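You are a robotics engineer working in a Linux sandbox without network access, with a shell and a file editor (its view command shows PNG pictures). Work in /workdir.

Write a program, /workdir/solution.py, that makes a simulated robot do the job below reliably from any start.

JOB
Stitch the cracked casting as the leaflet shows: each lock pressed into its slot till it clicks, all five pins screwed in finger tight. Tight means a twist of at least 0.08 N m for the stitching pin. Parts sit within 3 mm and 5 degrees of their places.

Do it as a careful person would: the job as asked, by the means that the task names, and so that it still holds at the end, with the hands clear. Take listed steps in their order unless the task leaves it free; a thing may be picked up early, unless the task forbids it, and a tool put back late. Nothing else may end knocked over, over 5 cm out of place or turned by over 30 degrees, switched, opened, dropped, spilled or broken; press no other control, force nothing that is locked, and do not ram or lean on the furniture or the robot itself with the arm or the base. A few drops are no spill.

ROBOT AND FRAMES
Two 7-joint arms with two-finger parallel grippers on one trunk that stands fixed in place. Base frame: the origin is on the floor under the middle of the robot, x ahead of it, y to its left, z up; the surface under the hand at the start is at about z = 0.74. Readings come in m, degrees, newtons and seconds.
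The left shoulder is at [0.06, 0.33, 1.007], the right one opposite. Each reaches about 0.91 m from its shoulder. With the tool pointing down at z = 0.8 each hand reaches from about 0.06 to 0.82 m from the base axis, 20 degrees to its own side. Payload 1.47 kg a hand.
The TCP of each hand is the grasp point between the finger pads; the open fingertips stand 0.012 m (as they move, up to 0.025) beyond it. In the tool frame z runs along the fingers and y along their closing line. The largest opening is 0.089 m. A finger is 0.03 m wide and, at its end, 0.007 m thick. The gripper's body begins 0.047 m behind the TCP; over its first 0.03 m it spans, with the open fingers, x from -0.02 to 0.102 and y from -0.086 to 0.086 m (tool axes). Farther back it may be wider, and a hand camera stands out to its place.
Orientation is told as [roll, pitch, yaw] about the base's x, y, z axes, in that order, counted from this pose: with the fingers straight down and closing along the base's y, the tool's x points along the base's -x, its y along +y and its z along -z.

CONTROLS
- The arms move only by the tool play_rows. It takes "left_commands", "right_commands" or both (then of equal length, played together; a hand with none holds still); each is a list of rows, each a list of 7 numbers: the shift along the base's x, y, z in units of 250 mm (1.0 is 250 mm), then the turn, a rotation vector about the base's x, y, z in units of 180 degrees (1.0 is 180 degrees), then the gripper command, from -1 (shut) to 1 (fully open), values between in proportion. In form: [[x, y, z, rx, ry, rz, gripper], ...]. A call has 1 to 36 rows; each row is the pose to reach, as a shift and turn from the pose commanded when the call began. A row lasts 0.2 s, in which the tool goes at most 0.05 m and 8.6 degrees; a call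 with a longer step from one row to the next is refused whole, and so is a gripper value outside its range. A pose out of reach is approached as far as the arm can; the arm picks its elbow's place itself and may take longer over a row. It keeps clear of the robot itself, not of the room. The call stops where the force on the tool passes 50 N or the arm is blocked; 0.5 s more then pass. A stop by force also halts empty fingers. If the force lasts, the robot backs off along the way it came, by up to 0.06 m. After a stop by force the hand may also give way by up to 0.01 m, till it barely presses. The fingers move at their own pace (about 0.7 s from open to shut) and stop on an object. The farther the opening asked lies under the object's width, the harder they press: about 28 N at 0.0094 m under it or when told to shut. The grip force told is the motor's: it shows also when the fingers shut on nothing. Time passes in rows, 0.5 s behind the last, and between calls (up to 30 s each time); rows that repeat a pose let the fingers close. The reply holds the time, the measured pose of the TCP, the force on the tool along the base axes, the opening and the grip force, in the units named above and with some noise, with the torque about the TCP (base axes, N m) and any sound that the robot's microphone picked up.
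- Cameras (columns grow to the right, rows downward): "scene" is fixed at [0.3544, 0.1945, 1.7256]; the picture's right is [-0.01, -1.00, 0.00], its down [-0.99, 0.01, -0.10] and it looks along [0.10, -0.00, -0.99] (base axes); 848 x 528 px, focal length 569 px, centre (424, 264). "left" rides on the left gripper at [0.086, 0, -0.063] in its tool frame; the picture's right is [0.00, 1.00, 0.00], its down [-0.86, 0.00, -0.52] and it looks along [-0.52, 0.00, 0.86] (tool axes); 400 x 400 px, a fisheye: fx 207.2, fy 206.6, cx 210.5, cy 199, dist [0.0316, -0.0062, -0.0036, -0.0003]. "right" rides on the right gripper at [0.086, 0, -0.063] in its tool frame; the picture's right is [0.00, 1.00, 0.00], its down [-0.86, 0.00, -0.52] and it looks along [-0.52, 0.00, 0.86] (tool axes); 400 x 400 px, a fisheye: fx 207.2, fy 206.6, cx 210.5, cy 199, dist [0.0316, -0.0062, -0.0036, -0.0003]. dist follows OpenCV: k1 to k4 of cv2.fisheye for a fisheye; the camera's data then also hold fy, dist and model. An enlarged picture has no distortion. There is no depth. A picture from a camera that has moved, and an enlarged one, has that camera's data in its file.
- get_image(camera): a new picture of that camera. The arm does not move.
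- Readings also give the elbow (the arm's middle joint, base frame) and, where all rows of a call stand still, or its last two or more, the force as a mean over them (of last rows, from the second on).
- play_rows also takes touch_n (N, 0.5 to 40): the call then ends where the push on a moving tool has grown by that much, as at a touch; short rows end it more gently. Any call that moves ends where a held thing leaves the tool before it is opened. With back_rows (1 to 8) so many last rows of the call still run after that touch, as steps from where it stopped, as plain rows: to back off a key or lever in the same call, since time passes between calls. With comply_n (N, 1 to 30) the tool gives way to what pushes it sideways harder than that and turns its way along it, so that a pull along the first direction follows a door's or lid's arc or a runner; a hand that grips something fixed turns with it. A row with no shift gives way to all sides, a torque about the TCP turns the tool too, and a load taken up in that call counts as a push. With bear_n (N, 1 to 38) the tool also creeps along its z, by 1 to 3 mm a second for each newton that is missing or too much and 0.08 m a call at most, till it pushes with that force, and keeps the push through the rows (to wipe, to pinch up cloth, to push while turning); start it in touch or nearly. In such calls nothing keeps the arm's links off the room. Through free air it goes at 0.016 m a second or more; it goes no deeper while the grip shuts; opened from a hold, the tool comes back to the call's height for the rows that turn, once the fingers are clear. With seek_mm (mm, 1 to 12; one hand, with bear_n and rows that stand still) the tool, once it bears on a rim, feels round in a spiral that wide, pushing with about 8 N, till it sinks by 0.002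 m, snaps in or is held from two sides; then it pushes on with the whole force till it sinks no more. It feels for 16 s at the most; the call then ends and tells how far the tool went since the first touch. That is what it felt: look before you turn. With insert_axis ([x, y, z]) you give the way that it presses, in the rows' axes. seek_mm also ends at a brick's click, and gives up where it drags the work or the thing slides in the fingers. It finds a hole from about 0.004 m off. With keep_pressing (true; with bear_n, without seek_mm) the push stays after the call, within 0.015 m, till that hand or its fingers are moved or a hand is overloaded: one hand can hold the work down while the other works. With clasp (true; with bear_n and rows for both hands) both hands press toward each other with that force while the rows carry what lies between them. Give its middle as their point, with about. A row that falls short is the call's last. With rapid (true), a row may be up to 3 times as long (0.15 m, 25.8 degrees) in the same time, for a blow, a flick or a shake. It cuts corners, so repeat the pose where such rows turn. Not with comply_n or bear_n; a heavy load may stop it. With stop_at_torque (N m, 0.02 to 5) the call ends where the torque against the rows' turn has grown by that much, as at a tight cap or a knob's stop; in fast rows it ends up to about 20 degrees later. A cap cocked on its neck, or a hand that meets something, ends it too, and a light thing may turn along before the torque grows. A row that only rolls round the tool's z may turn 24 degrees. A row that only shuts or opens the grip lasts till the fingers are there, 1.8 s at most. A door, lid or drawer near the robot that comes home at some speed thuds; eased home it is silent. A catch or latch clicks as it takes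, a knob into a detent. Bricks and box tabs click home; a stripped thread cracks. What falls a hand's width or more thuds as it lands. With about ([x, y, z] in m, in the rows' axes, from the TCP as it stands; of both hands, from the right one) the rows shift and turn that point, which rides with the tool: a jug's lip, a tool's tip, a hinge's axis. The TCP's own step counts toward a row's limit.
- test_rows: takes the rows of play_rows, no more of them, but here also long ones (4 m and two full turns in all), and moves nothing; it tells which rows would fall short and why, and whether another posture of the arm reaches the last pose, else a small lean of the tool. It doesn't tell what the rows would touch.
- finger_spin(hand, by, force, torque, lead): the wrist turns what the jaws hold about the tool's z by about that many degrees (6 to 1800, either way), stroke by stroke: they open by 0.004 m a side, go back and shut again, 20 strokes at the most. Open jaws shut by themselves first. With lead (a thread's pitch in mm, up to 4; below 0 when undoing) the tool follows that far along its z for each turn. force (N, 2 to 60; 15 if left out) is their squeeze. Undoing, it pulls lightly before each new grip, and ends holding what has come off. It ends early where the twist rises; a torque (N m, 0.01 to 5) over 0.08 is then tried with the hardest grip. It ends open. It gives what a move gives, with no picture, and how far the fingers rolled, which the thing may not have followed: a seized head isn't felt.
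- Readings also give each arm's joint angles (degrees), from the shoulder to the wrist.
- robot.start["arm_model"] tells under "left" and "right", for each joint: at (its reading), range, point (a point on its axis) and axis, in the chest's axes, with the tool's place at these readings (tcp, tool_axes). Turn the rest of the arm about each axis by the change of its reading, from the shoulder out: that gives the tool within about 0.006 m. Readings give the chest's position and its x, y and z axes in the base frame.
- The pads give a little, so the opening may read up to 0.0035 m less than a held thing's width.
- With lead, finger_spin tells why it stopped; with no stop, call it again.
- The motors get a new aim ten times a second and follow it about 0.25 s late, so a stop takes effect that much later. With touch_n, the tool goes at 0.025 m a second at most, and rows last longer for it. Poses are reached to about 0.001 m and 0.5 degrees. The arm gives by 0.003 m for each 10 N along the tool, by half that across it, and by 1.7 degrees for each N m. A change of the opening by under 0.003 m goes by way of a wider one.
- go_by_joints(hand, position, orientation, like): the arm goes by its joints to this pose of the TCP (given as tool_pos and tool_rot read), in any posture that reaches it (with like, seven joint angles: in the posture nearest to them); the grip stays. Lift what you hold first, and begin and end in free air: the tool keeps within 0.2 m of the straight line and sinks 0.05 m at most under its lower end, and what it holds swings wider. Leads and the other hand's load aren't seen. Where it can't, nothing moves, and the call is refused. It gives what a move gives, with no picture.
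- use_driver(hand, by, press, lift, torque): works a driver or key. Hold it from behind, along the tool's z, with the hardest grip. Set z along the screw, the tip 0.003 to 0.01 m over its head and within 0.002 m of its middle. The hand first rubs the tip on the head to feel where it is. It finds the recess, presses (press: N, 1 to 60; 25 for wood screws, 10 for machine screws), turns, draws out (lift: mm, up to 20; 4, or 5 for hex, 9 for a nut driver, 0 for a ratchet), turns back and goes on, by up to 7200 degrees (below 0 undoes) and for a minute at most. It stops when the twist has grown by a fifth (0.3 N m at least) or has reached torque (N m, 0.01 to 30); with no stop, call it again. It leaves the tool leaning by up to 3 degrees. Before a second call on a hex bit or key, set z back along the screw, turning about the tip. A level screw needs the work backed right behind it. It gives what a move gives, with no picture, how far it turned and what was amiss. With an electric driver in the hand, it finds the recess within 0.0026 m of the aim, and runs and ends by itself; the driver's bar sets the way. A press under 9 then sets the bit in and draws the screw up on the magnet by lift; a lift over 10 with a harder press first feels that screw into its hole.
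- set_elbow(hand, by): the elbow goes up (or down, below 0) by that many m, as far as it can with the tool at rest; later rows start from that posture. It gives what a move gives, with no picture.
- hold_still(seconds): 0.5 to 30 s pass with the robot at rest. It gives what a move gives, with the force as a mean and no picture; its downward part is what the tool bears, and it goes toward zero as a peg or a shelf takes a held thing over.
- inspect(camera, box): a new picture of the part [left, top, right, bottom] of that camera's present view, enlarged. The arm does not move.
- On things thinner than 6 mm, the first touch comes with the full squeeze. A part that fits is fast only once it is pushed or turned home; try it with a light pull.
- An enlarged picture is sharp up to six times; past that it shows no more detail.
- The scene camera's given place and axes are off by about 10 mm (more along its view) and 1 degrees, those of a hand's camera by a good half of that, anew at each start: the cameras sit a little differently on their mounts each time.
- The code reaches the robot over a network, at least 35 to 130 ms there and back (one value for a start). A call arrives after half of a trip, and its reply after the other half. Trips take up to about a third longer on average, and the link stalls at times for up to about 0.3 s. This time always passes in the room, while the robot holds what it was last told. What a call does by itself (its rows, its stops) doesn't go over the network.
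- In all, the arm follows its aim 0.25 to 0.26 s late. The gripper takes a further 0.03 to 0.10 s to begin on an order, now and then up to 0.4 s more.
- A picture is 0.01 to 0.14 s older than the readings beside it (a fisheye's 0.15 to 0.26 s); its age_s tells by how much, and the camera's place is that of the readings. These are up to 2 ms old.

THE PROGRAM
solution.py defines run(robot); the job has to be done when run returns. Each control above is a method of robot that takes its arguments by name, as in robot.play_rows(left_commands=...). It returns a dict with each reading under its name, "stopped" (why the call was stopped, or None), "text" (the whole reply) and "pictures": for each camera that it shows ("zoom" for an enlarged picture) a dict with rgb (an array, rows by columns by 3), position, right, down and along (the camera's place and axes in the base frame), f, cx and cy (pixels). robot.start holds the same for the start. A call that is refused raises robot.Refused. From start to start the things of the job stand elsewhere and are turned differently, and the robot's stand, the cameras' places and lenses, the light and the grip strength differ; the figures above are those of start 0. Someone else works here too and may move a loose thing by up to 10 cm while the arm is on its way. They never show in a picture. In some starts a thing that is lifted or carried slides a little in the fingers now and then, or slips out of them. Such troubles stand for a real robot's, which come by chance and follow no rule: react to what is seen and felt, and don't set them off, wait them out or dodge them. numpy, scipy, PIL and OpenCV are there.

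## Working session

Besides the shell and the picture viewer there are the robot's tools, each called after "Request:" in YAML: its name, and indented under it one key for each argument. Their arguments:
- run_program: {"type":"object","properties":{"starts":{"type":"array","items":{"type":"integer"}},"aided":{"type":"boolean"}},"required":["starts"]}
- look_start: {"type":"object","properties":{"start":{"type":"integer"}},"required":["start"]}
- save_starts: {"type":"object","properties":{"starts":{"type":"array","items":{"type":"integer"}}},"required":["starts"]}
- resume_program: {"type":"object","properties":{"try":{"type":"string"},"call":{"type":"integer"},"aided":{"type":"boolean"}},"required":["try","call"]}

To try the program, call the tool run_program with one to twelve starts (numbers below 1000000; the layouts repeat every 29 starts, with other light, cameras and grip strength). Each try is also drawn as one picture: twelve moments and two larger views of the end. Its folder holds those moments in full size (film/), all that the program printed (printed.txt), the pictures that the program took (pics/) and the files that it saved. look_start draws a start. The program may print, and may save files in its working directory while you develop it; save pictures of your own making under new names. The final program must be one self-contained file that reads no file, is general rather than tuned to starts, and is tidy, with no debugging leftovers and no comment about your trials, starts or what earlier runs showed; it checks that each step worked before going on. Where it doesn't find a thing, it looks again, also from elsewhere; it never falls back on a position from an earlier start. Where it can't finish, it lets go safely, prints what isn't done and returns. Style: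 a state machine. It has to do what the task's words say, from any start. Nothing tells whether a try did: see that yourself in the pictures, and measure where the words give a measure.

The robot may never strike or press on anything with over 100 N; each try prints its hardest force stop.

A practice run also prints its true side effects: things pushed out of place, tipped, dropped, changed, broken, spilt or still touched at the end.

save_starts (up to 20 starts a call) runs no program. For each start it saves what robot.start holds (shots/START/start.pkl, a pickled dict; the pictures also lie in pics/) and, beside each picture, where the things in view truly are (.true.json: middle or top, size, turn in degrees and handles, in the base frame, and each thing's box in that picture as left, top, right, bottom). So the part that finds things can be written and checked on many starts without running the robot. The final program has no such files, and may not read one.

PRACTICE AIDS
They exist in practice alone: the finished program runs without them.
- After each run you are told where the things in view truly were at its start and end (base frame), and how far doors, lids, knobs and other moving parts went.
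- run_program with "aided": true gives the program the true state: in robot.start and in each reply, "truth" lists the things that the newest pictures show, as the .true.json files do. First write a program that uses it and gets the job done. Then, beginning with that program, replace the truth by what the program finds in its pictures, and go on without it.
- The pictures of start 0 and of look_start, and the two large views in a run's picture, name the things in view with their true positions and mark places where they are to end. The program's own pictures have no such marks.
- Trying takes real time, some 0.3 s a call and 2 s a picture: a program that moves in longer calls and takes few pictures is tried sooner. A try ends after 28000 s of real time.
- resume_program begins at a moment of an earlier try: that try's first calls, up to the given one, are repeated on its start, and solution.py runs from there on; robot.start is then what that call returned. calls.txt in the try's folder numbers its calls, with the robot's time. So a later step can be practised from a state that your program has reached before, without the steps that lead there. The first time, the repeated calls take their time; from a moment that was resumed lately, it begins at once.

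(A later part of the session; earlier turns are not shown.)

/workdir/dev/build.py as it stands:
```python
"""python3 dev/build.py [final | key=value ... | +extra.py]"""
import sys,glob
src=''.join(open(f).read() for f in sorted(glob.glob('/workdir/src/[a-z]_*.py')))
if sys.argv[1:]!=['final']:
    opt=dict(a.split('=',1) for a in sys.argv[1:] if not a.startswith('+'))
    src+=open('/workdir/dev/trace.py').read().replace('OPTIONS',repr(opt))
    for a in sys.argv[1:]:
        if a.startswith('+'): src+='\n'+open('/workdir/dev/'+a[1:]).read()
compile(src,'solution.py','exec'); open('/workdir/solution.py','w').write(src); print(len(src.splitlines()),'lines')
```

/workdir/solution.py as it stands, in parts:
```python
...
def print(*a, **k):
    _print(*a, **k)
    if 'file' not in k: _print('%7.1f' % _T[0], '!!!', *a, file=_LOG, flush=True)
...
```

```bash
cd /workdir; python3 dev/build.py final; python3 dev/lint.py; awk 'length>120' solution.py | wc -l; wc -l solution.py; cat src/a_head.py src/h_plan.py
```

```text
2086 lines
layer? layer_gold_edge
layer? layer_steel_edge
undefined set()
0
2086 solution.py
"""Stitch a cracked casting: press in six locks, then screw in five pins finger tight.

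Everything is found with the hand cameras, which are first calibrated on the casting.
Lengths are in metres and angles in degrees; a pose is a 4 x 4 matrix in the base frame.
"""
import math
from collections import Counter, namedtuple
from enum import Enum, auto
from functools import lru_cache
from itertools import compress, product

import cv2
import numpy as np
from scipy import ndimage
from scipy.optimize import least_squares
from scipy.spatial.transform import Rotation

TABLE = 0.74
SHOULDER = (0.06, 0.33, 1.007)
ARM_LENGTH, WRIST_BACK, WRIST_OFFSET = 0.649, 0.247, 0.076
ROLL_LIMIT = 165.0  # of the last joint
PLAIN_POSTURE = [0, -20, 0, 130, 0, 70, 0]  # joint angles with the elbow up and the wrist bent down
ARM_GIVE = (0.00015, 0.00015, 0.0003)  # m per N with the tool upright
ROW_SHIFT, ROW_TURN, ROW_ROLL, ROWS_MAX = 0.043, 7.5, 23.0, 36
OPENING_MAX, FINGER_HALF_WIDTH = 0.089, 0.015
HOVER = 0.065  # how far over a grip the hand looks at a part

# The casting's frame lies in the middle of its top, with x along the slots.
CASTING_HEIGHT = 0.026
PLATE_HALF = (0.058, 0.130)
LUGS_Y, LUGS_HALF = 0.095, (0.072, 0.015, 0.0045)  # each pair of lugs as one block
SLOTS = ((7, -0.004, 0.063), (7, -0.002, 0.021), (5, -0.011, 0.105),  # lobes, x, y in the leaflet's order
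         (5, 0.011, -0.021), (3, 0.006, -0.063), (3, 0.004, -0.105))
HOLES = ((-0.007, 0.084), (-0.004, 0.042), (0.005, 0.0), (0.010, -0.042), (0.004, -0.084))
SLOT_RADIUS, SLOT_DEPTH = 0.0053, 0.009
HOLE_RADIUS, HOLE_MOUTH = 0.0048, 0.005  # a pin drops so far before its thread takes

LOBE_RADIUS, LOBE_PITCH, WEB_HALF, LOCK_HEIGHT = 0.005, 0.011, 0.002, 0.016
LEAD_IN = 0.001  # the height of the narrower step along a lock's bottom
PIN_TIP = 0.031  # from the middle of a pin's head to its tip
HEAD_HALF, HEAD_FLATS = 0.0075, 0.0125
THREAD_PITCH, THREAD_TRAVEL = 0.0015, 0.009
TIGHT_TORQUE = 0.15  # N m: well over the 0.08 asked for, and still within what fingers pass on
TROUBLES_MAX = 50

MAT_BLUE = 0.17  # (blue - red) / (blue + red) of the mat
RACK_HALF = (0.084, 0.040, 0.009)
LEAFLET_SLOPE, LEAFLET_FACE, LEAFLET_HALF_WIDTH = 65.0, 0.30, 0.21


# ---------------------------------------------------------------------------- planning

Way = namedtuple("Way", "across width line depth cost aside", defaults=[np.zeros(3)])
Grip = namedtuple("Grip", "cost hand part tool width opening held")
Place = namedtuple("Place", "cost tool seat frame")


@lru_cache(maxsize=None)
def gripper_points(opening_mm):
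    """Points on the gripper's skin, with the extra room that each is to be given."""
    fingers, behind = map(np.vstack, gripper_pieces(opening_mm))
    return np.vstack([fingers, behind]), np.r_[np.zeros(len(fingers)), np.full(len(behind), 0.004)]


def gap(points, boxes, extra=0.0):
    """The least distance of these points from the table and the boxes, up to 0.02."""
    extra = np.broadcast_to(extra, len(points))
    least = min(0.02, (points[:, 2] - extra).min() - TABLE)
    xs, ys, zs = points.T.copy()
    for box in boxes:
        (x, y, z), (dx, dy, dz) = box.frame[:3, 3], np.abs(box.frame[:3, :3]) @ box.half + 0.024
        near = np.flatnonzero((zs < z + dz) & (np.abs(xs - x) < dx) & (np.abs(ys - y) < dy))
        if len(near):
            least = min(least, (box.distances(points[near]) - extra[near]).min())
    return least


def gripper_gap(tool, opening, boxes):
    points, extra = gripper_points(round(1000 * opening))
    return gap(apply(tool, points), boxes, extra)


def over_floor(tool, openings, floor):
    """The pose, lifted if need be till the fingers clear a surface at this height at both openings."""
    lowest = min(tool[2] @ [0, 0, fingertip(width), 1] - np.abs(tool[2, :2]) @ [FINGER_HALF_WIDTH, width / 2 + 0.007]
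                 for width in openings)
    return shifted(tool, UP * max(floor + 0.0018 - lowest, 0))


def letting_go(grip):
    """The openings before and after a part is let go."""
    return grip.width, min(grip.width + 0.008, OPENING_MAX)


def reach_cost(hand, tool, lift=HOVER):
    """What it costs to work at a pose and to leave it again; infinite if the arm cannot."""
    spare = min(hand.spare(tool), hand.spare(lifted(tool, lift)) + 0.004)
    if spare < 0.008 or tool_lean(tool) > 62:
        return math.inf
    return 150 * max(0.025 - spare, 0) + max(abs(hand.roll_at(tool)) - 135, 0) / 5


def room_cost(tool, openings, boxes):
    """What the lack of room round the gripper costs; infinite if it would touch."""
    if any(gripper_gap(tool, opening, boxes) < 0.001 for opening in openings):
        return math.inf
    return 700 * max(0.0055 - gripper_gap(shifted(tool, UP * 0.004), max(openings), boxes), 0)


def routes(hand, goal):
    """Ways to a pose: straight, then ever higher and ever closer to the robot."""
    for height, pull in ((0, 0), (0.845, 0), (0.87, 0), (0.91, 0), (0.88, 0.07), (0.93, 0.14), (1.0, 0.2)):
        up, over = [hand.within_reach(shifted(tool, UP * (height - tool[2, 3])), 0.004) if tool[2, 3] < height else tool
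                    for tool in (hand.tool, goal)]
        stations = [hand.tool, up, hand.pulled(up, pull), hand.pulled(over, pull), over, goal]
        for yaw_turn in hand.yaw_turns(goal):
            legs = [sweep(start, end, yaw_turn * (i == 2)) for i, (start, end) in enumerate(zip(stations, stations[1:]))
                    if i == 2 or distance(start, end) > 0.0005]
            yield [tool for leg in legs for tool in leg + leg[-1:]][:-1]


def plan_route(hand, goal, opening, boxes, load=None, then=()):
    """A clear way to a pose and on to the poses then, or None. load holds points in tool axes."""
    def room(tool):
        gripper = min(gripper_gap(tool, width, boxes) for width in {opening, round(hand.opening, 3)})
        return gripper if load is None else min(gripper, gap(apply(tool, load), boxes))

    needed, tests = min(0.012, room(hand.tool) - 0.001, room(goal) - 0.001), 0
    for route in routes(hand, goal):
        between = [shifted(b, (a - b)[:3, 3] / 2) for a, b in zip([hand.tool] + route, route)]
        if tests < 6 and all(hand.spare(tool) > 0 for tool in route) and all(
                room(tool) >= needed for tool in route + between):
            tests += 1
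            if hand.can_follow(route + list(then)):
                return route
    return None


def ways_to_grip(part):
    """The directions in which the fingers can close on a part, each with the line along which they meet it.

    depth is how far the fingertips go past that line's middle, which lies aside from the origin (in the part's axes).
    """
    x, y, z = part.frame[:3, :3].T
    if part.shape is not PIN:
        line = z * LOCK_HEIGHT / 2
        ways = [Way(y, 2 * LOBE_RADIUS, line, 0.001, 0), Way(y, 2 * LOBE_RADIUS, line, -0.003, 2.5),
                Way(z, LOCK_HEIGHT, y * LOBE_RADIUS, 0.002, 1), Way(x, 2 * part.shape.half[0], line, 0.002, 5)]
        ways += [way._replace(cost=way.cost + 7, aside=np.array([end, 0, 0]))
                 for way in ways[:3] for end in lobe_places(len(part.shape.pieces) - 1)[[0, -1]]]
    elif z[2] > 0.98:
        ways = [Way(turn(z * spin) @ y, HEAD_FLATS, z * HEAD_HALF, 0.0035, 0) for spin in (0, 60, 120)]
    else:
        level = unit(np.cross(UP, z))
        ways = [Way(level, 1.1 * HEAD_FLATS, z * HEAD_HALF, 0.0035, 0),
                Way(level, 0.0095, z * 0.008, 0.003, 4, -0.021 * UP),
                Way(z, 2 * PIN.half[2], level * 0.004, 0.003, 6, PIN.middle)]
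    skin = apply(part.frame, part.shape.skin)
    for way, skew in product([way for way in ways if way.width > 0.03], (-26, -13, 13, 26)):  # end to end, but askew
        across = turn(UP * skew) @ way.across
        ways.append(way._replace(across=across, width=np.ptp(skin @ across), cost=way.cost + 8 + abs(skew) / 5))
    return [way._replace(across=side * way.across) for way in ways if abs(way.across[2]) < 0.6 for side in (1, -1)]


def failure_cost(tool, failed):
    """Poses near those that failed before cost more."""
    return 5 * sum(distance(tool, other) < 0.02 and np.linalg.norm(turn_between(tool, other)) < 15 for other in failed)


def grip_styles(part):
    """Each way to grip with each pitch, bank, offset along the pads and play of the fingers, the plainest first."""
    lean = round(angle_between(part.frame[:3, 2], UP))
    pitches = {0, 12, -12, 24, -24, 35, -35, 45, 55} | ({lean, -lean} if 5 < lean < 50 else set())
    banks, offsets = (0, 10, -10, 20, -20), (0, 0.006, -0.006, 0.011, -0.011)
    styles = product(ways_to_grip(part), pitches, banks, offsets, (0.016, 0.008))
    return sorted(((way.cost + abs(pitch) / 12 + abs(bank) / 3 + 150 * abs(offset) + 1.2 * (play < 0.01),
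                    way, pitch, bank, offset, play) for way, pitch, bank, offset, play in styles),
                  key=lambda style: style[0])


def make_grip(hand, part, cost, way, pitch, bank, offset, play):
    """The grip of this style; None if it is out of reach or holds too little of the part."""
    middle = apply(part.frame, way.aside)
    floor = max(part.frame[2, 3] - part.shape.rest_height(part.frame[:3, :3]), TABLE)
    yaw, opening = heading(way.across) - 90, min(way.width + play, OPENING_MAX)
    axes = tool_axes(yaw, pitch, math.degrees(math.asin(way.across[2])) + bank)
    tool = pose(middle - axes @ [offset, 0, fingertip(way.width) - way.depth], axes)
    if hand.spare(tool) < 0:
        return None
    tool = over_floor(tool, (way.width, opening), floor)
    line = apply(inverse(tool), middle + np.linspace(-1, 1, 33)[:, None] * way.line)
    on_pad = (np.abs(line[:, 0]) < FINGER_HALF_WIDTH) & (line[:, 2] < fingertip(way.width))
    overlap = 2 * np.linalg.norm(way.line) * on_pad.mean()
    if overlap < 0.004:
        return None
    cost += (reach_cost(hand, tool) + 500 * max(way.depth + 0.0075 - overlap, 0)
             + abs(hand.roll_at(tool) - hand.roll) / 150 + 2 * distance(tool, hand.tool))
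    squared = pose(middle, turn(bank * turn([0, 0, yaw])[:, 0]) @ part.frame[:3, :3]) @ pose(-way.aside)
    return Grip(cost, hand, part, tool, way.width, opening, inverse(tool) @ squared)


def spun(frame, spins):
    """The pose, turned about the vertical by each of these angles."""
    return [moved(frame, np.array([0, 0, 0, 0, 0, spin])) for spin in spins]


def straightened(shape, held):
    """A part's pose in the tool, set along the tool's axis if it is that within what can be seen."""
    axis = np.sign(held[2, 2]) * UP
    if angle_between(held[:3, 2], axis) > 1.5:
        return held
    axes = turn(np.degrees(np.cross(held[:3, 2], axis))) @ held[:3, :3]
    return pose(apply(held, shape.foot) - axes @ shape.foot, axes)


def ready_to_screw(held):
    """Whether a pin held like this lies on the tool's axis."""
    return angle_between(held[:3, 2], -UP) < 0.5 and math.hypot(*held[:2, 3]) < 0.0018


def seat_places(bench, grip, seats):
    """Tool poses that put the part into one of these seats; none for a lock that is held askew."""
    shape, hand = grip.part.shape, grip.hand
    for seat in seats if shape is PIN or np.abs(grip.held[1, :3]).max() > 0.99 else ():
        spins = range(0, 360, 20) if shape is PIN else (0, 180)
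        for frame in spun(seat.frame(bench.casting, seat.depth), spins):
            exact = frame @ inverse(grip.held)
            tool = over_floor(exact, letting_go(grip), bench.casting[2, 3])
            cost = reach_cost(hand, tool, 0.04) + 300 * distance(tool, exact)
            if shape is PIN:
                cost += 10 * (np.linalg.norm(frame[:3, 3] - hand.shoulder) - 0.4)
                cost += max(60 - hand.roll_at(tool), 0) / 100 if ready_to_screw(grip.held) else 3
            if seat.depth - distance(tool, exact) > 0.0035:
                yield Place(cost + abs(hand.roll_at(tool) - hand.roll_at(grip.tool)) / 150, tool, seat, frame)


def free_spots(bench, lead, boxes):
    """Places on the mat with room all round, which the leading arm reaches with ease."""
    points = apply(bench.mat.frame, grid(0.5, 0.03))
    points = points[bench.mat.spans(points, -0.06)]
    room = np.min([box.distances(points + UP * 0.005) for box in boxes], 0)
    if bench.leaflet is not None:
        room = np.minimum(room, bench.leaflet_box().distances(points + UP * 0.005) - 0.05)
    easy = np.array([lead.spare(pose(point + UP * 0.1, TOOL_DOWN)) > 0.05 for point in points])
    return points[easy & (room >= min(0.06, room[easy].max(initial=0) - 0.01))]


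def tipping_cost(hand, spot, direction, width, boxes):
    """What it will cost to take a part at this spot so that it can be tipped up from this direction."""
    axes, openings = tool_axes(heading(direction), 55), (width, min(width + 0.016, OPENING_MAX))
    tool = over_floor(pose(spot - 0.01 * axes[:, 2], axes), openings, TABLE + 0.003)
    crowded = room_cost(tool, openings, [Box(box.frame, box.half + 0.008) for box in boxes])
    return min(reach_cost(hand, tool) + crowded, 15) + angle_between(direction, -spot * [1, 1, 0]) / 20


def mat_rests(bench, hand, lead, part):
    """Costs and poses for a part set down on the mat: upright, or so that it can be tipped by a quarter from there."""
    shape, lay, boxes, rests = part.shape, part.frame[:3, :3], bench.obstacles([part]), []
    lays = [] if lay[2, 2] > 0.9 else [(32, lay, 2)]  # each with its cost and its axis that is to come up next
    if lay[2, 2] < -0.9:
        lays = [(32, turn([90, 0, 0]), 2), (32, turn([-90, 0, 0]), 2), (60, lay, 1)]
    spots = sorted(free_spots(bench, lead, boxes),
                   key=lambda spot: np.linalg.norm(spot - part.middle) + np.linalg.norm(spot - hand.shoulder))
    for spot in spots[:16:2]:
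        rests += [(10, frame) for frame in spun(pose(spot + UP * shape.rest_height(np.eye(3))), range(0, 360, 30))]
        for cost, lay, axis in lays if np.linalg.norm(spot - part.middle) > 0.04 else ():
            rests += [(cost + tipping_cost(lead, spot, frame[:3, axis], 2 * shape.half[0], boxes), frame)
                      for frame in spun(pose(spot + UP * shape.rest_height(lay), lay), range(0, 360, 30))]
    return rests


def mat_places(grip, rests):
    """Tool poses that set the part down in one of these poses."""
    shape, hand = grip.part.shape, grip.hand
    for cost, frame in rests:
        exact = frame @ inverse(grip.held)
        tool = over_floor(exact, letting_go(grip), TABLE)
        if distance(tool, exact) < (0.001 if shape is PIN else 0.012):
            way = 2 * distance(tool, grip.tool) + abs(hand.roll_at(tool) - hand.roll_at(grip.tool)) / 150
            cost += 3 * (shape is PIN) + reach_cost(hand, tool) + 300 * distance(tool, exact) + way
            yield Place(cost, tool, None, frame)


def best_place(places, grip, boxes, failed=()):
    best = None
    for place in sorted(places, key=lambda place: place.cost):
        if place.cost >= (math.inf if best is None else best.cost):
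            break
        cost = place.cost + room_cost(place.tool, letting_go(grip), boxes) + failure_cost(place.tool, failed)
        if cost < (math.inf if best is None else best.cost):
            best = place._replace(cost=cost)
    return best


def plan_place(bench, grip, seats, rests, failed=()):
    """Where a part in this grip is best put: into a seat if that can be done, else on the mat."""
    boxes = bench.obstacles([grip.part])
    place = best_place(seat_places(bench, grip, seats), grip, boxes, failed)
    if place is None or place.cost > 14:
        place = best_place([*mat_places(grip, rests), *filter(None, [place])], grip, boxes, failed)
    return place


def plan_grip(bench, hand, part, seats, rests, failed, bound=math.inf):
    """The cheapest grip on a part, counting where it can be put; None if all cost more than bound."""
    boxes, best, onward = bench.obstacles([part]), None, {}
    for style in grip_styles(part):
        if style[0] >= bound:
            break
        grip = make_grip(hand, part, *style)
        if grip is None:
            continue
        kind = (grip.width, *grip.held[:3, 2].round(1), *grip.held[:3, 3].round(3))
        if grip.cost + onward.get(kind, 0) >= bound:
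            continue
        cost = grip.cost + room_cost(grip.tool, (grip.width, grip.opening), boxes) + failure_cost(grip.tool, failed)
        if cost < bound:
            if kind not in onward:
                place = plan_place(bench, grip, seats, rests)
                onward[kind] = math.inf if place is None else place.cost
            if cost + onward[kind] < bound:
                bound = cost + onward[kind]
                best = grip._replace(cost=bound)
    return best


def viewpoints(bench, grip):
    """Two poses, well apart and as near over a grip as may be, from which nothing hides its part."""
    hand, hover, boxes = grip.hand, lifted(grip.tool, HOVER), bench.obstacles()
    points = apply(grip.part.frame, grip.part.shape.skin)

    def hidden(tool):
        view = View(hand.wide_picture, hand.lens, tool, grip.opening)
        rays = points + np.linspace(0.004, 0.05, 12)[:, None, None] * unit(view.camera[:3, 3] - points)
        behind = np.any([box.distances(rays) < 0 for box in bench.platforms()], (0, 1))
        return max(np.mean(behind | (view.sample(view.layer("clear"), view.project(points)) < 0.9)), 0.08)

    across = hover[:3, 1] * np.sign(hover[:3, 1] @ (hand.shoulder - hover[:3, 3]))
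    steps = [(a, b) for b in (0, 0.05, -0.05, 0.09, -0.09) for a in (0.05, -0.05, 0) if a or b]
    tools = [hand.within_reach(shifted(hover, a * across + b * np.cross(UP, across) + 0.02 * UP), 0.008)
             for a, b in steps]
    tools = sorted([hover] + [tool for tool in tools if gripper_gap(tool, grip.opening, boxes) > 0.004], key=hidden)
    return tools[0], next((tool for tool in tools if distance(tool, tools[0]) > 0.035), tools[-1])


def plan_upright(bench, hand, seat, yaws, height, opening, roll=None):
    """The best pose, of these yaws, with the tool upright over a seat and its fingertips at this height."""
    position = apply(bench.casting, [seat.x, seat.y, 0]) * [1, 1, 0] + UP * (height + fingertip(opening))
    boxes, roll = bench.obstacles([seat]), hand.roll if roll is None else roll
    tools = [pose(position, tool_axes(yaw)) for yaw in yaws]
    costs = [reach_cost(hand, tool, 0.04) + room_cost(tool, [opening], boxes) + abs(hand.roll_at(tool) - roll) / 60
             for tool in tools]
    return tools[np.argmin(costs)] if min(costs) < math.inf else None
```

```bash
cd /workdir; cat src/i_job.py
```

```text
# ---------------------------------------------------------------------------- the job

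class State(Enum):
    MAKE_ROOM = auto()
    FIND_CASTING = auto()
    CALIBRATE = auto()
    SEARCH = auto()
    CHOOSE = auto()
    EXAMINE = auto()
    PICK = auto()
    CARRY = auto()
    ALIGN = auto()
    INSERT = auto()
    SET_DOWN = auto()
    PRESS = auto()
    PULL = auto()
    REGRIP = auto()
    SCREW = auto()
    VERIFY = auto()
    RECOVER = auto()
    LEAVE = auto()
    END = auto()


class Job:
    """The state machine. Each state is the method of its name, which returns the next state."""

    def __init__(self, robot):
        self.hands = [Hand(robot, "left"), Hand(robot, "right")]
        self.hand = self.lead = self.hands[0]  # the one at work, and the one nearer to the casting
        self.bench = Bench()
        self.grip = self.place = self.seat = None  # the part in work, where it goes, and the seat in work
        self.holding = self.casting_seen = False
        self.lost_at = None  # where a part was last known to be before it went astray
        self.dropped, self.confirmed = set(), set()  # shapes that have fallen, and seats whose part has felt fast
        self.failed, self.tries = [], Counter()  # tool poses that did not work, and how often each thing was tried

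    def run(self):
        state = State.MAKE_ROOM
        while state is not State.END:
            try:
                state = getattr(self, state.name.lower())()
            except (Trouble, ArithmeticError, ValueError, cv2.error) as trouble:
                print(f"{state.name}: {trouble}")
                self.tries["troubles"] += 1
                if state is State.LEAVE:
                    state = State.END
                else:
                    state = State.RECOVER if self.tries["troubles"] < TROUBLES_MAX else State.LEAVE
        left = [seat.name for seat in SEATS if seat not in self.bench.done]
        print("Not done: " + ", ".join(left) if left else "All six locks are pressed in and all five pins are tight.")

    # Moves that several states make

    def count(self, what):
        self.tries[what] += 1
        return self.tries[what]

    def check_hold(self):
        if self.holding and self.hand.opening < 0.55 * min(self.grip.width, HEAD_FLATS):
            self.holding, self.lost_at = False, self.hand.tool[:3, 3]
            self.dropped.add(self.grip.part.shape)
            raise Trouble(f"the {self.grip.part.shape.name} has slipped out")

    def travel(self, goal, opening=None, then=()):
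        """Go to a pose through free air. Empty fingers take this opening, if one is given."""
        hand = self.hand
        load = apply(self.grip.held, self.grip.part.shape.skin) if self.holding else None
        stay = self.holding or opening is None
        needs = (goal, round(hand.opening if stay else opening, 3), self.bench.obstacles(), load, then)
        route = None if hand.flipped and tool_lean(goal) < 20 else plan_route(hand, *needs)
        if route is None and not hand.at_ease:
            hand.unwind()
            self.check_hold()
            route = plan_route(hand, *needs)
        if route is None:
            raise Trouble(f"the {hand.side} hand has no clear way to {goal[:3, 3].round(3)}")
        hand.asked = hand.asked if stay else opening
        stopped = hand.follow(route)
        self.check_hold()
        if distance(hand.tool, goal) > 0.015 or np.linalg.norm(turn_between(hand.tool, goal)) > 6:
            raise Trouble(f"the {hand.side} hand did not arrive ({stopped})")

    def withdraw(self, height):
        self.hand.move(self.hand.within_reach(lifted(self.hand.tool, height), 0.002), 0.02)
        self.check_hold()

    def let_go(self):
        if self.hand.asked < self.hand.opening - 0.002:
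            self.hand.grip(min(self.hand.opening + 0.01, OPENING_MAX))
        self.holding = False

    def close_on(self, tool, width, name):
        """Come down on a pose with open fingers, and shut them on something of this width."""
        hand = self.hand
        above = lifted(tool, max((hand.tool - tool)[2, 3] - 0.004, 0.0))
        stopped = hand.follow(sweep(hand.tool, above, step=0.005) + sweep(above, tool, step=0.005), touch_n=6)
        if stopped and distance(hand.tool, tool) > 0.0025:
            raise Trouble(f"the fingers met something on their way to the {name}")
        if not stopped:
            hand.settle(tool, np.zeros(3), 0.0009)
        hand.grip(0.0)
        if not width - 0.004 < hand.opening < width + 0.0035:
            raise Trouble(f"the fingers shut to {1000 * hand.opening:.0f} mm, not on the {name}")

    def park(self):
        self.travel(pose([0.33, 0.5 * self.hand.sign, 1.05], tool_axes(-90 * self.hand.sign)))

    def take_hand(self, hand):
        if hand is not self.hand and not self.holding:
            self.park()
            self.hand = hand

    def overview(self, spot, side, height=0.25):
        """A wide view from over a spot, with the camera on the gripper's left (1) or right (-1)."""
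        hand = self.hand
        tool = hand.within_reach(pose([spot[0], spot[1] - 0.075 * side, TABLE + height], tool_axes(-90 * side, 10)))
        for _ in range(10):
            if gripper_gap(tool, OPENING_MAX, self.bench.obstacles()) < 0.02:
                tool = hand.pulled(tool, 0.02)
        self.travel(tool, OPENING_MAX)
        hand.steady()
        return hand.look()

    def open_seats(self):
        """The empty seats of the leaflet's present step."""
        shape = next(seat.shape for seat in SEATS if seat not in self.bench.done)
        return [seat for seat in SEATS if seat.shape is shape and seat not in self.bench.filled]

    def plan_fetch(self, hand, part, bound=math.inf):
        rests = mat_rests(self.bench, hand, self.lead, part)
        return plan_grip(self.bench, hand, part, self.open_seats(), rests, self.failed, bound)

    def resume(self):
        """The state in which the work goes on."""
        if not self.casting_seen:
            return State.FIND_CASTING
        if self.holding:
            return State.CARRY if self.count("carry") < 7 else State.SET_DOWN
        return State.SEARCH if self.bench.missing() else State.CHOOSE

    # Finding things

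    def make_room(self):
        self.hand = self.hands[1]
        self.park()
        self.hand = self.lead
        return State.FIND_CASTING

    def find_casting(self):
        bench, top = self.bench, TABLE + CASTING_HEIGHT
        for x, y in ((0.55, 0.22), (0.55, 0.0), (0.55, 0.45), (0.42, 0.15)):
            view = self.overview((x, y * self.hand.sign), self.hand.sign)
            score, casting = match_casting(view, np.array([*view.camera[:2, 3], top]), 0.3, range(0, 360, 6), 0.003)
            if score > 0.45:
                near = self.overview((min(casting[0, 3], 0.62), casting[1, 3] + 0.05 * self.hand.sign), self.hand.sign)
                yaws = heading(casting[:3, 0]) + np.arange(-5, 6)
                score, casting = match_casting(near, casting[:3, 3], 0.04, yaws, 0.002)
                if score > 0.5:
                    bench.casting, self.casting_seen = casting, True
                    self.lead = min(self.hands, key=lambda hand: np.linalg.norm(casting[:3, 3] - hand.shoulder))
                    if self.hand.lens.calibrated and bench.track_casting(self.hand.look(casting[:3, 3], 0.12)):
                        return self.resume()
                    balance_colours(self.hand.lens, [view, near], [casting, casting])
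                    bench.map_out(view)
                    bench.map_out(near)
                    return State.CALIBRATE
        self.take_hand(self.hands[self.hand is self.hands[0]])
        raise Trouble("the casting is not to be seen")

    def calibrate(self):
        """Fit the camera's mount to close views of the casting from several sides."""
        hand, bench, views = self.hand, self.bench, []
        extra = 17 * (self.count(("calibrate", hand.side)) - 1)
        for yaw, pitch, along in ((-90, 0, 0.05), (180, 0, 0.06), (180, -15, 0),
                                  (180, 20, 0), (180, 0, -0.06), (90, 0, -0.05)):
            target = bench.casting[:3, 3] + [0, along * hand.sign, 0]
            axes = tool_axes(hand.sign * (yaw + extra), pitch)
            tool = hand.within_reach(pose(target - 0.1 * axes[:, 2], axes))
            if gripper_gap(tool, 0.06, bench.obstacles()) > 0.015 and abs(hand.roll_at(tool)) < 150:
                self.travel(tool, 0.06)
                hand.steady()
                views.append(hand.look(target, 0.08))
        known = not hand.lens.calibrated and any(other.lens.calibrated for other in self.hands)
        casting = calibrate(hand.lens, views, bench.casting, 0.0003 if known else 0.012, bench.filled)
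        if casting is None:
            self.casting_seen = known
            raise Trouble(f"the {hand.side} camera's views of the casting do not agree")
        bench.casting = bench.casting if known else casting
        return self.resume()

    def fit_for_work(self, hand):
        return hand.lens.calibrated or self.tries["calibrate", hand.side] < 4

    def stations(self):
        """Where to look from, in turn: hand, spot, the camera's side, height, and whether to be thorough."""
        lead, other, sign = self.lead, self.hands[self.lead is self.hands[0]], self.lead.sign
        centre = self.bench.casting[:2, 3] + np.array([0.015, 0.025]) * (self.tries["search"] % 3 - 1)
        if self.lost_at is not None:
            for side in (self.hand.sign, -self.hand.sign):
                yield self.hand, self.lost_at[:2], side, 0.19, True
        for x, y in ((-0.02, -0.22), (-0.02, 0.02), (-0.02, 0.27)):
            yield lead, centre + [x, y * sign], sign * (1 if y > -0.1 else -1), 0.25, False
        for x, y in ((0.1, 0.3), (-0.14, 0.28), (-0.14, 0.0), (0.06, 0.03), (-0.14, -0.24)):
            yield lead, centre + [x, y * sign], sign * (1 if y > 0.01 else -1), 0.2, True
        for x, y in ((0.1, -0.28), (-0.1, -0.25), (0.0, -0.05)):
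            yield other, centre + [x, y * sign], -sign, 0.2, True

    def scan(self, view, thorough):
        """Look closely at whatever in a wide view may be a part that is missing."""
        bench = self.bench
        bench.forget_unlikely(view)
        for colour, size in (("gold", 0.06), ("steel", 0.035)):
            seen = []
            while any(shape.colour == colour for shape in bench.missing()) and len(seen) < 16:
                spots = [spot for spot in bench.spots(view, colour, thorough)
                         if all(np.linalg.norm(spot - other) > 0.006 for other in seen)]
                if not spots:
                    break
                seen.append(spots[0])
                spot, close = spots[0], self.hand.look(spots[0], size)
                glimpse = bench.sight(colour, [close], spot, 0.022)
                if glimpse is not None and math.hypot(*(glimpse.middle - spot)[:2]) > 0.008:
                    spot, close = glimpse.middle, self.hand.look(glimpse.middle, size)
                bench.note(colour, close, spot, thorough)

    def search(self):
        """Look from one station after another till every part is known. At first, three are needed for the map."""
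        bench, first = self.bench, self.count("search") == 1
        for index, (hand, spot, side, height, thorough) in enumerate(self.stations()):
            if not bench.missing() and not (first and index < 3):
                break
            if self.fit_for_work(hand):
                self.take_hand(hand)
                if not hand.lens.calibrated:
                    return State.CALIBRATE
                try:
                    view = self.overview(spot, side, height)
                except Trouble as trouble:
                    print(f"SEARCH: {trouble}")
                    continue
                if first:
                    bench.map_out(view)
                self.scan(view, thorough)
        self.lost_at = None
        return State.CHOOSE

    def choose(self):
        """Take the leaflet's next step with the hand and the part that make it easiest."""
        bench = self.bench
        if len(bench.done) == len(SEATS):
            return State.LEAVE
        shape = next(seat.shape for seat in SEATS if seat not in bench.done)
        hands = sorted(filter(self.fit_for_work, self.hands), key=lambda hand: hand is not self.hand)
        unfinished = [(hand, seat) for hand in hands for seat in SEATS if seat in bench.filled - bench.done
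                      and reach_cost(hand, pose(seat.frame(bench.casting, -0.02)[:3, 3], tool_axes(180))) < 2]
        best = None
        for hand in hands:
            change = 0 if hand is self.hand else 4 if hand.lens.calibrated else 7
            if best is None and any(other is hand for other, _ in unfinished):
                self.seat = next(seat for other, seat in unfinished if other is hand)
                self.take_hand(hand)
                return State.CALIBRATE if not hand.lens.calibrated else State.REGRIP if shape is PIN else State.PRESS
            for part in bench.loose if self.open_seats() else ():
                if part.shape is shape:
                    grip = self.plan_fetch(hand, part, (math.inf if best is None else best.cost) - change)
                    best = best if grip is None else grip._replace(cost=grip.cost + change)
        if best is None:
            if self.count(("choose", len(bench.done))) > 2:
                return State.LEAVE
            bench.loose = [part for part in bench.loose if part.shape.colour != shape.colour]
            return State.SEARCH
        self.grip = best
        self.take_hand(best.hand)
        return State.EXAMINE if best.hand.lens.calibrated else State.CALIBRATE

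    def examine(self):
        """Look at the chosen part from over its grip; from a second place too unless it plainly stands there."""
        hand, bench, part = self.hand, self.bench, self.grip.part
        first, second = viewpoints(bench, self.grip)
        self.failed.append(self.grip.tool)
        self.travel(first, self.grip.opening, [self.grip.tool])
        hand.steady()
        views = [hand.look(part.middle, part.shape.radius + 0.022)]
        found = bench.sight(part.shape.colour, views, part.middle, 0.016, [part])
        if found is None or not found.stands_on_mat or found.support < 0.62:
            self.travel(second)
            hand.steady()
            views.append(hand.look(part.middle, part.shape.radius + 0.03))
            found = bench.sight(part.shape.colour, views, part.middle, 0.026, [part])
        bench.forget(part)
        if found is None or not found.sure:
            bench.doubted.append(part.middle)
            self.lost_at = part.middle
            raise Trouble(f"the {part.shape.name} is not where it was")
        self.failed.pop()
        tumbled = found.shape in self.dropped or not found.stands_on_mat
        if found.shape is not PIN and tumbled and not bench.knows_way_up(found):
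            found = right_way_up(found, hand.look(found.middle, 0.04))
            bench.told = found.frame
        bench.loose.append(found)
        self.grip = self.plan_fetch(hand, found) if found.shape is part.shape else None
        if self.grip is None:
            raise Trouble(f"the {found.shape.name} here is not to be taken now")
        return State.PICK

    # Bringing a part to its seat

    def pick(self):
        hand, grip, hover = self.hand, self.grip, lifted(self.grip.tool, HOVER)
        self.failed.append(grip.tool)
        if (distance(hand.tool, hover) > 0.012 or np.linalg.norm(turn_between(hand.tool, hover)) > 7
                or abs(hand.opening - grip.opening) > 0.01):
            self.travel(hover, grip.opening, [grip.tool])
        self.bench.forget(grip.part)
        self.lost_at, hand.asked = grip.part.middle, grip.opening
        self.close_on(grip.tool, grip.width, grip.part.shape.name)
        held = shifted(grip.held, (inverse(hand.tool) @ grip.tool @ grip.held - grip.held)[:3, 3] * [1, 0, 1])
        self.grip = grip._replace(held=held)
        self.failed.pop()
        self.take_up()
        return State.CARRY

    def take_up(self):
        self.holding, self.hand.clicked = True, False
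        self.lost_at = self.bench.told = None
        self.tries["carry"] = self.tries["insert"] = self.tries["casting gone"] = 0
        self.withdraw(HOVER)

    def plan_onward(self):
        self.grip = self.grip._replace(tool=self.hand.tool)
        seats = self.open_seats() if self.tries["insert"] < 4 and self.tries["carry"] < 5 else []
        rests = mat_rests(self.bench, self.hand, self.lead, self.grip.part)
        self.place = plan_place(self.bench, self.grip, seats, rests, self.failed)
        if self.place is None:
            raise Trouble(f"there is nowhere to put the {self.grip.part.shape.name}")

    def carry(self):
        self.count("carry")
        self.plan_onward()
        place = self.place
        self.failed.append(place.tool)
        self.travel(shifted(place.tool, UP * (0.018 + (place.seat.depth if place.seat else 0))), then=[place.tool])
        self.failed.pop()
        return State.ALIGN

    def align(self):
        """See how the part lies in the fingers, and where the seat is, in one picture."""
        hand, bench, shape, before = self.hand, self.bench, self.grip.part.shape, self.place
        hand.steady()
        self.check_hold()
        expected = hand.tool @ self.grip.held
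        view = hand.look(apply(expected, shape.middle) - 0.01 * UP, shape.radius + 0.02)
        seen = locate_held(shape, expected, view, felt=self.tries["insert"] > 0)
        if seen.sure or (shape is PIN and seen.support > 0.55):
            self.grip = self.grip._replace(held=straightened(shape, inverse(view.tool) @ seen.frame))
        if before.seat and not bench.track_casting(view, [(shape, seen.frame)]) and self.count("casting gone") == 1:
            self.casting_seen = False
            raise Trouble("the casting is not where it was")
        self.plan_onward()
        if self.place.seat is not before.seat or np.linalg.norm(turn_between(hand.tool, self.place.tool)) > 25 or (
                math.hypot(*(self.place.tool - hand.tool)[:2, 3]) > 0.025):
            return State.CARRY if self.tries["carry"] < 7 else State.SET_DOWN
        return State.INSERT if self.place.seat else State.SET_DOWN

    def depth_of_held(self):
        """How far the held part reaches under the casting's top."""
        lowest = apply(self.hand.tool @ self.grip.held, self.grip.part.shape.skin)[:, 2].min()
        return self.bench.casting[2, 3] - lowest

    def insert(self):
        """Lower the part into its seat by feel."""
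        hand, bench, shape, seat = self.hand, self.bench, self.grip.part.shape, self.place.seat
        goal = self.place.tool
        self.count("insert")
        foot = apply(self.grip.held, shape.middle) + shape.half[2] * (-UP @ goal[:3, :3])
        above = shifted(goal, UP * (bench.casting[2, 3] - apply(goal, foot)[2] + 0.003))
        if not hand.move(above, 0.005, touch_n=5):
            hand.settle(above, foot, 0.0005)
            self.check_hold()
            hand.shift(-UP * ((hand.tool - goal)[2, 3] + 0.002 * (shape is PIN)), 0.0009, touch_n=9)
        self.check_hold()
        enough = 0.002 if shape is PIN else 0.003
        if -0.002 < self.depth_of_held() < enough and (shape is not PIN or tool_lean(hand.tool) < 5):
            hand.follow([hand.tool] * 3, bear_n=8, seek_mm=2, insert_axis=[0.0, 0.0, -1.0])
            self.check_hold()
        depth = self.depth_of_held()
        if depth < enough:
            print(f"INSERT: the {shape.name} stopped {1000 * depth:.1f} mm deep")
            frame = shifted(hand.tool @ self.grip.held, UP * (depth - np.clip(depth, 0, 0.0005)))
            self.grip = self.grip._replace(held=inverse(hand.tool) @ frame)
            hand.shift(UP * 0.01, 0.005)
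            return State.ALIGN
        self.seat, self.holding = seat, False
        bench.filled.add(seat)
        hand.relax()
        if shape is PIN and ready_to_screw(self.grip.held):
            return State.SCREW
        self.let_go()
        self.withdraw(0.04 if shape is PIN else 0.02)
        return State.CHOOSE if shape is PIN else State.PRESS

    def set_down(self):
        """Put the held part on the mat, to take it up again in a better grip."""
        hand, part, place = self.hand, self.grip.part, self.place
        if place is not None and place.seat is None and distance(hand.tool, place.tool) < 0.05:
            if not hand.move(shifted(place.tool, 0.006 * UP), 0.005, touch_n=4):
                hand.move(shifted(place.tool, -0.0015 * UP), 0.001, touch_n=3)
        else:
            hand.shift(UP * (TABLE - hand.tool[2, 3]), 0.004, touch_n=4)
        self.check_hold()
        self.bench.told = hand.tool @ self.grip.held
        self.lost_at = apply(self.bench.told, part.shape.middle)
        self.failed.append(hand.tool)
        self.let_go()
        self.withdraw(HOVER)
        return State.SEARCH if self.count("set down") < 30 else State.LEAVE

    # Making a part fast

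    def press(self):
        """Press the lock home with the shut fingertips."""
        hand, bench, seat = self.hand, self.bench, self.seat
        attempt, top = self.count(("press", seat)), bench.casting[2, 3] + LOCK_HEIGHT - SLOT_DEPTH
        yaws = heading(bench.casting[:3, 0]) + np.arange(0, 360, 90 if attempt > 2 else 180)
        above = plan_upright(bench, hand, seat, yaws, top + 0.013, 0.0)
        if above is None:
            raise Trouble(f"{seat.name} cannot be reached")
        if distance(hand.tool, above) < 0.015 and np.linalg.norm(turn_between(hand.tool, above)) < 5:
            hand.asked = 0.0
            hand.follow([above] * 3)
        else:
            self.travel(above, 0.0)
        pressed = hand.shift(-UP * 0.033, 0.0015, touch_n=min(14 + 6 * attempt, 30)) or hand.force[2] > 12
        height = hand.tool[2, 3] - fingertip(0.0) - top
        down = pressed and abs(height) < 0.0015
        if down and hand.clicked:
            self.confirmed.add(seat)
        self.withdraw(HOVER)
        return State.PULL if attempt % 2 == 0 and seat not in self.confirmed else State.VERIFY

    def pull(self):
        """Try a lock that does not click with a light pull. If it comes out, it was upside down."""
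        hand, bench, seat = self.hand, self.bench, self.seat
        lock, opening = self.see_seat().topped(-UP), 0.02
        yaws = heading(bench.casting[:3, 0]) + np.array([0, 180])
        tool = plan_upright(bench, hand, seat, yaws, bench.casting[2, 3] + 0.002, opening)
        if tool is None:
            raise Trouble(f"{seat.name} cannot be reached")
        self.travel(lifted(tool, 0.025), opening)
        self.close_on(tool, 2 * LOBE_RADIUS, seat.name)
        self.grip = Grip(0, hand, lock, tool, 2 * LOBE_RADIUS, opening, inverse(hand.tool) @ lock.frame)
        if hand.shift(UP * 0.012, 0.001, touch_n=7) or hand.opening < LOBE_RADIUS:
            self.confirmed.add(seat)
            self.let_go()
            self.withdraw(HOVER)
            return State.VERIFY
        bench.filled.remove(seat)
        self.take_up()
        return State.CARRY

    def see_seat(self):
        """The part in the seat in work; where there is none, the seat is empty."""
        bench, seat = self.bench, self.seat
        self.hand.steady()
        middle = apply(bench.casting, [seat.x, seat.y, 0.012 if seat.shape is PIN else 0.004])
        view = self.hand.look(middle, seat.shape.radius + 0.02)
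        tracked = bench.track_casting(view)
        part = locate_seated(seat, bench.casting, view)
        if part.sure:
            return part
        self.casting_seen = tracked
        if self.count(("unseen", seat)) % 2 == 0:
            bench.filled.discard(seat)
            self.confirmed.discard(seat)
            self.lost_at = middle
        raise Trouble(f"{seat.name} does not show in its seat")

    def regrip(self):
        """Take a pin that stands in its hole by two flats, with the tool on its axis."""
        hand, bench, seat = self.hand, self.bench, self.seat
        top = seat.frame(bench.casting, seat.depth)[2, 3] + HEAD_HALF
        start = 130 - 60 * (self.tries["unseen", seat] % 3)
        tool = plan_upright(bench, hand, seat, range(0, 360, 15), top - 0.011, 0.03, start)
        if tool is None:
            raise Trouble(f"{seat.name} cannot be reached")
        self.travel(lifted(tool, 0.055), 0.03, [tool])
        pin = self.see_seat()
        top = min(pin.frame[2, 3] + HEAD_HALF, top)
        tool = plan_upright(bench, hand, seat, heading(pin.frame[:3, 0]) + np.arange(0, 360, 60), top - 0.011, 0.03)
        if tool is None:
            raise Trouble(f"{seat.name} cannot be reached")
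        self.travel(lifted(tool, 0.025))
        self.close_on(tool, HEAD_FLATS, seat.name)
        return State.SCREW

    def screw(self):
        """Run the pin down in long strokes of the wrist, then tighten it."""
        hand, seat = self.hand, self.seat
        x, y, lowest = seat.frame(self.bench.casting, seat.home_depth)[:3, 3] + UP * (fingertip(HEAD_FLATS) - 0.005)
        height = max(hand.tool[2, 3], lowest)
        if self.count(("screw", seat)) > 5:
            return State.LEAVE
        for _ in range(11):
            angle = min(hand.roll + ROLL_LIMIT, 300.0)
            sink = min(height - lowest, THREAD_PITCH * angle / 360)
            if hand.twist(hand.tool, -angle, sink, stop_at_torque=0.06):
                break
            height -= sink
            hand.grip(0.024)
            flats = min((ROLL_LIMIT - hand.roll) // 60, 5)
            hand.twist(pose([x, y, height], tool_axes(tool_yaw(hand.tool))), 60 * flats)
            hand.grip(0.0)
            if hand.opening < 0.6 * HEAD_FLATS:
                break
        hand.grip(0.024)
        reply = hand.call("finger_spin", hand=hand.side, by=360, lead=1000 * THREAD_PITCH, torque=TIGHT_TORQUE)
        if "rose to the torque" in reply["text"]:
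            self.confirmed.add(seat)
        hand.grip(0.026)
        self.withdraw(0.055)
        return State.VERIFY

    def verify(self):
        """A part is done when it felt fast and is seen at its depth."""
        seat, part = self.seat, self.see_seat()
        rise = part.frame[2, 3] - seat.frame(self.bench.casting, seat.home_depth)[2, 3]
        if seat not in self.confirmed or abs(rise) > 0.002:
            raise Trouble(f"{seat.name} is not fast yet, {1000 * rise:.1f} mm over its place")
        self.bench.done.add(seat)
        self.hand.clicked = False
        return State.CHOOSE

    # When something has gone wrong, and at the end

    def get_clear(self):
        """Let go of what is not carried, and rise from the work."""
        if not self.holding:
            self.let_go()
        if self.hand.tool[2, 3] < TABLE + 0.11:
            self.withdraw(TABLE + 0.12 - self.hand.tool[2, 3])

    def recover(self):
        self.get_clear()
        return self.resume()

    def leave(self):
        if self.holding:
            self.set_down()
        self.get_clear()
        self.park()
        return State.END


def run(robot):
    Job(robot).run()
```

```bash
cd /workdir; cp -r src /tmp/src_023; cp solution.py /tmp/solution_023.py; python3 -c "import solution; print('ok')"; grep -n -i -E "truth|trace|open\(|imwrite|import os|pickle" solution.py | head
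```

```text
ok
```

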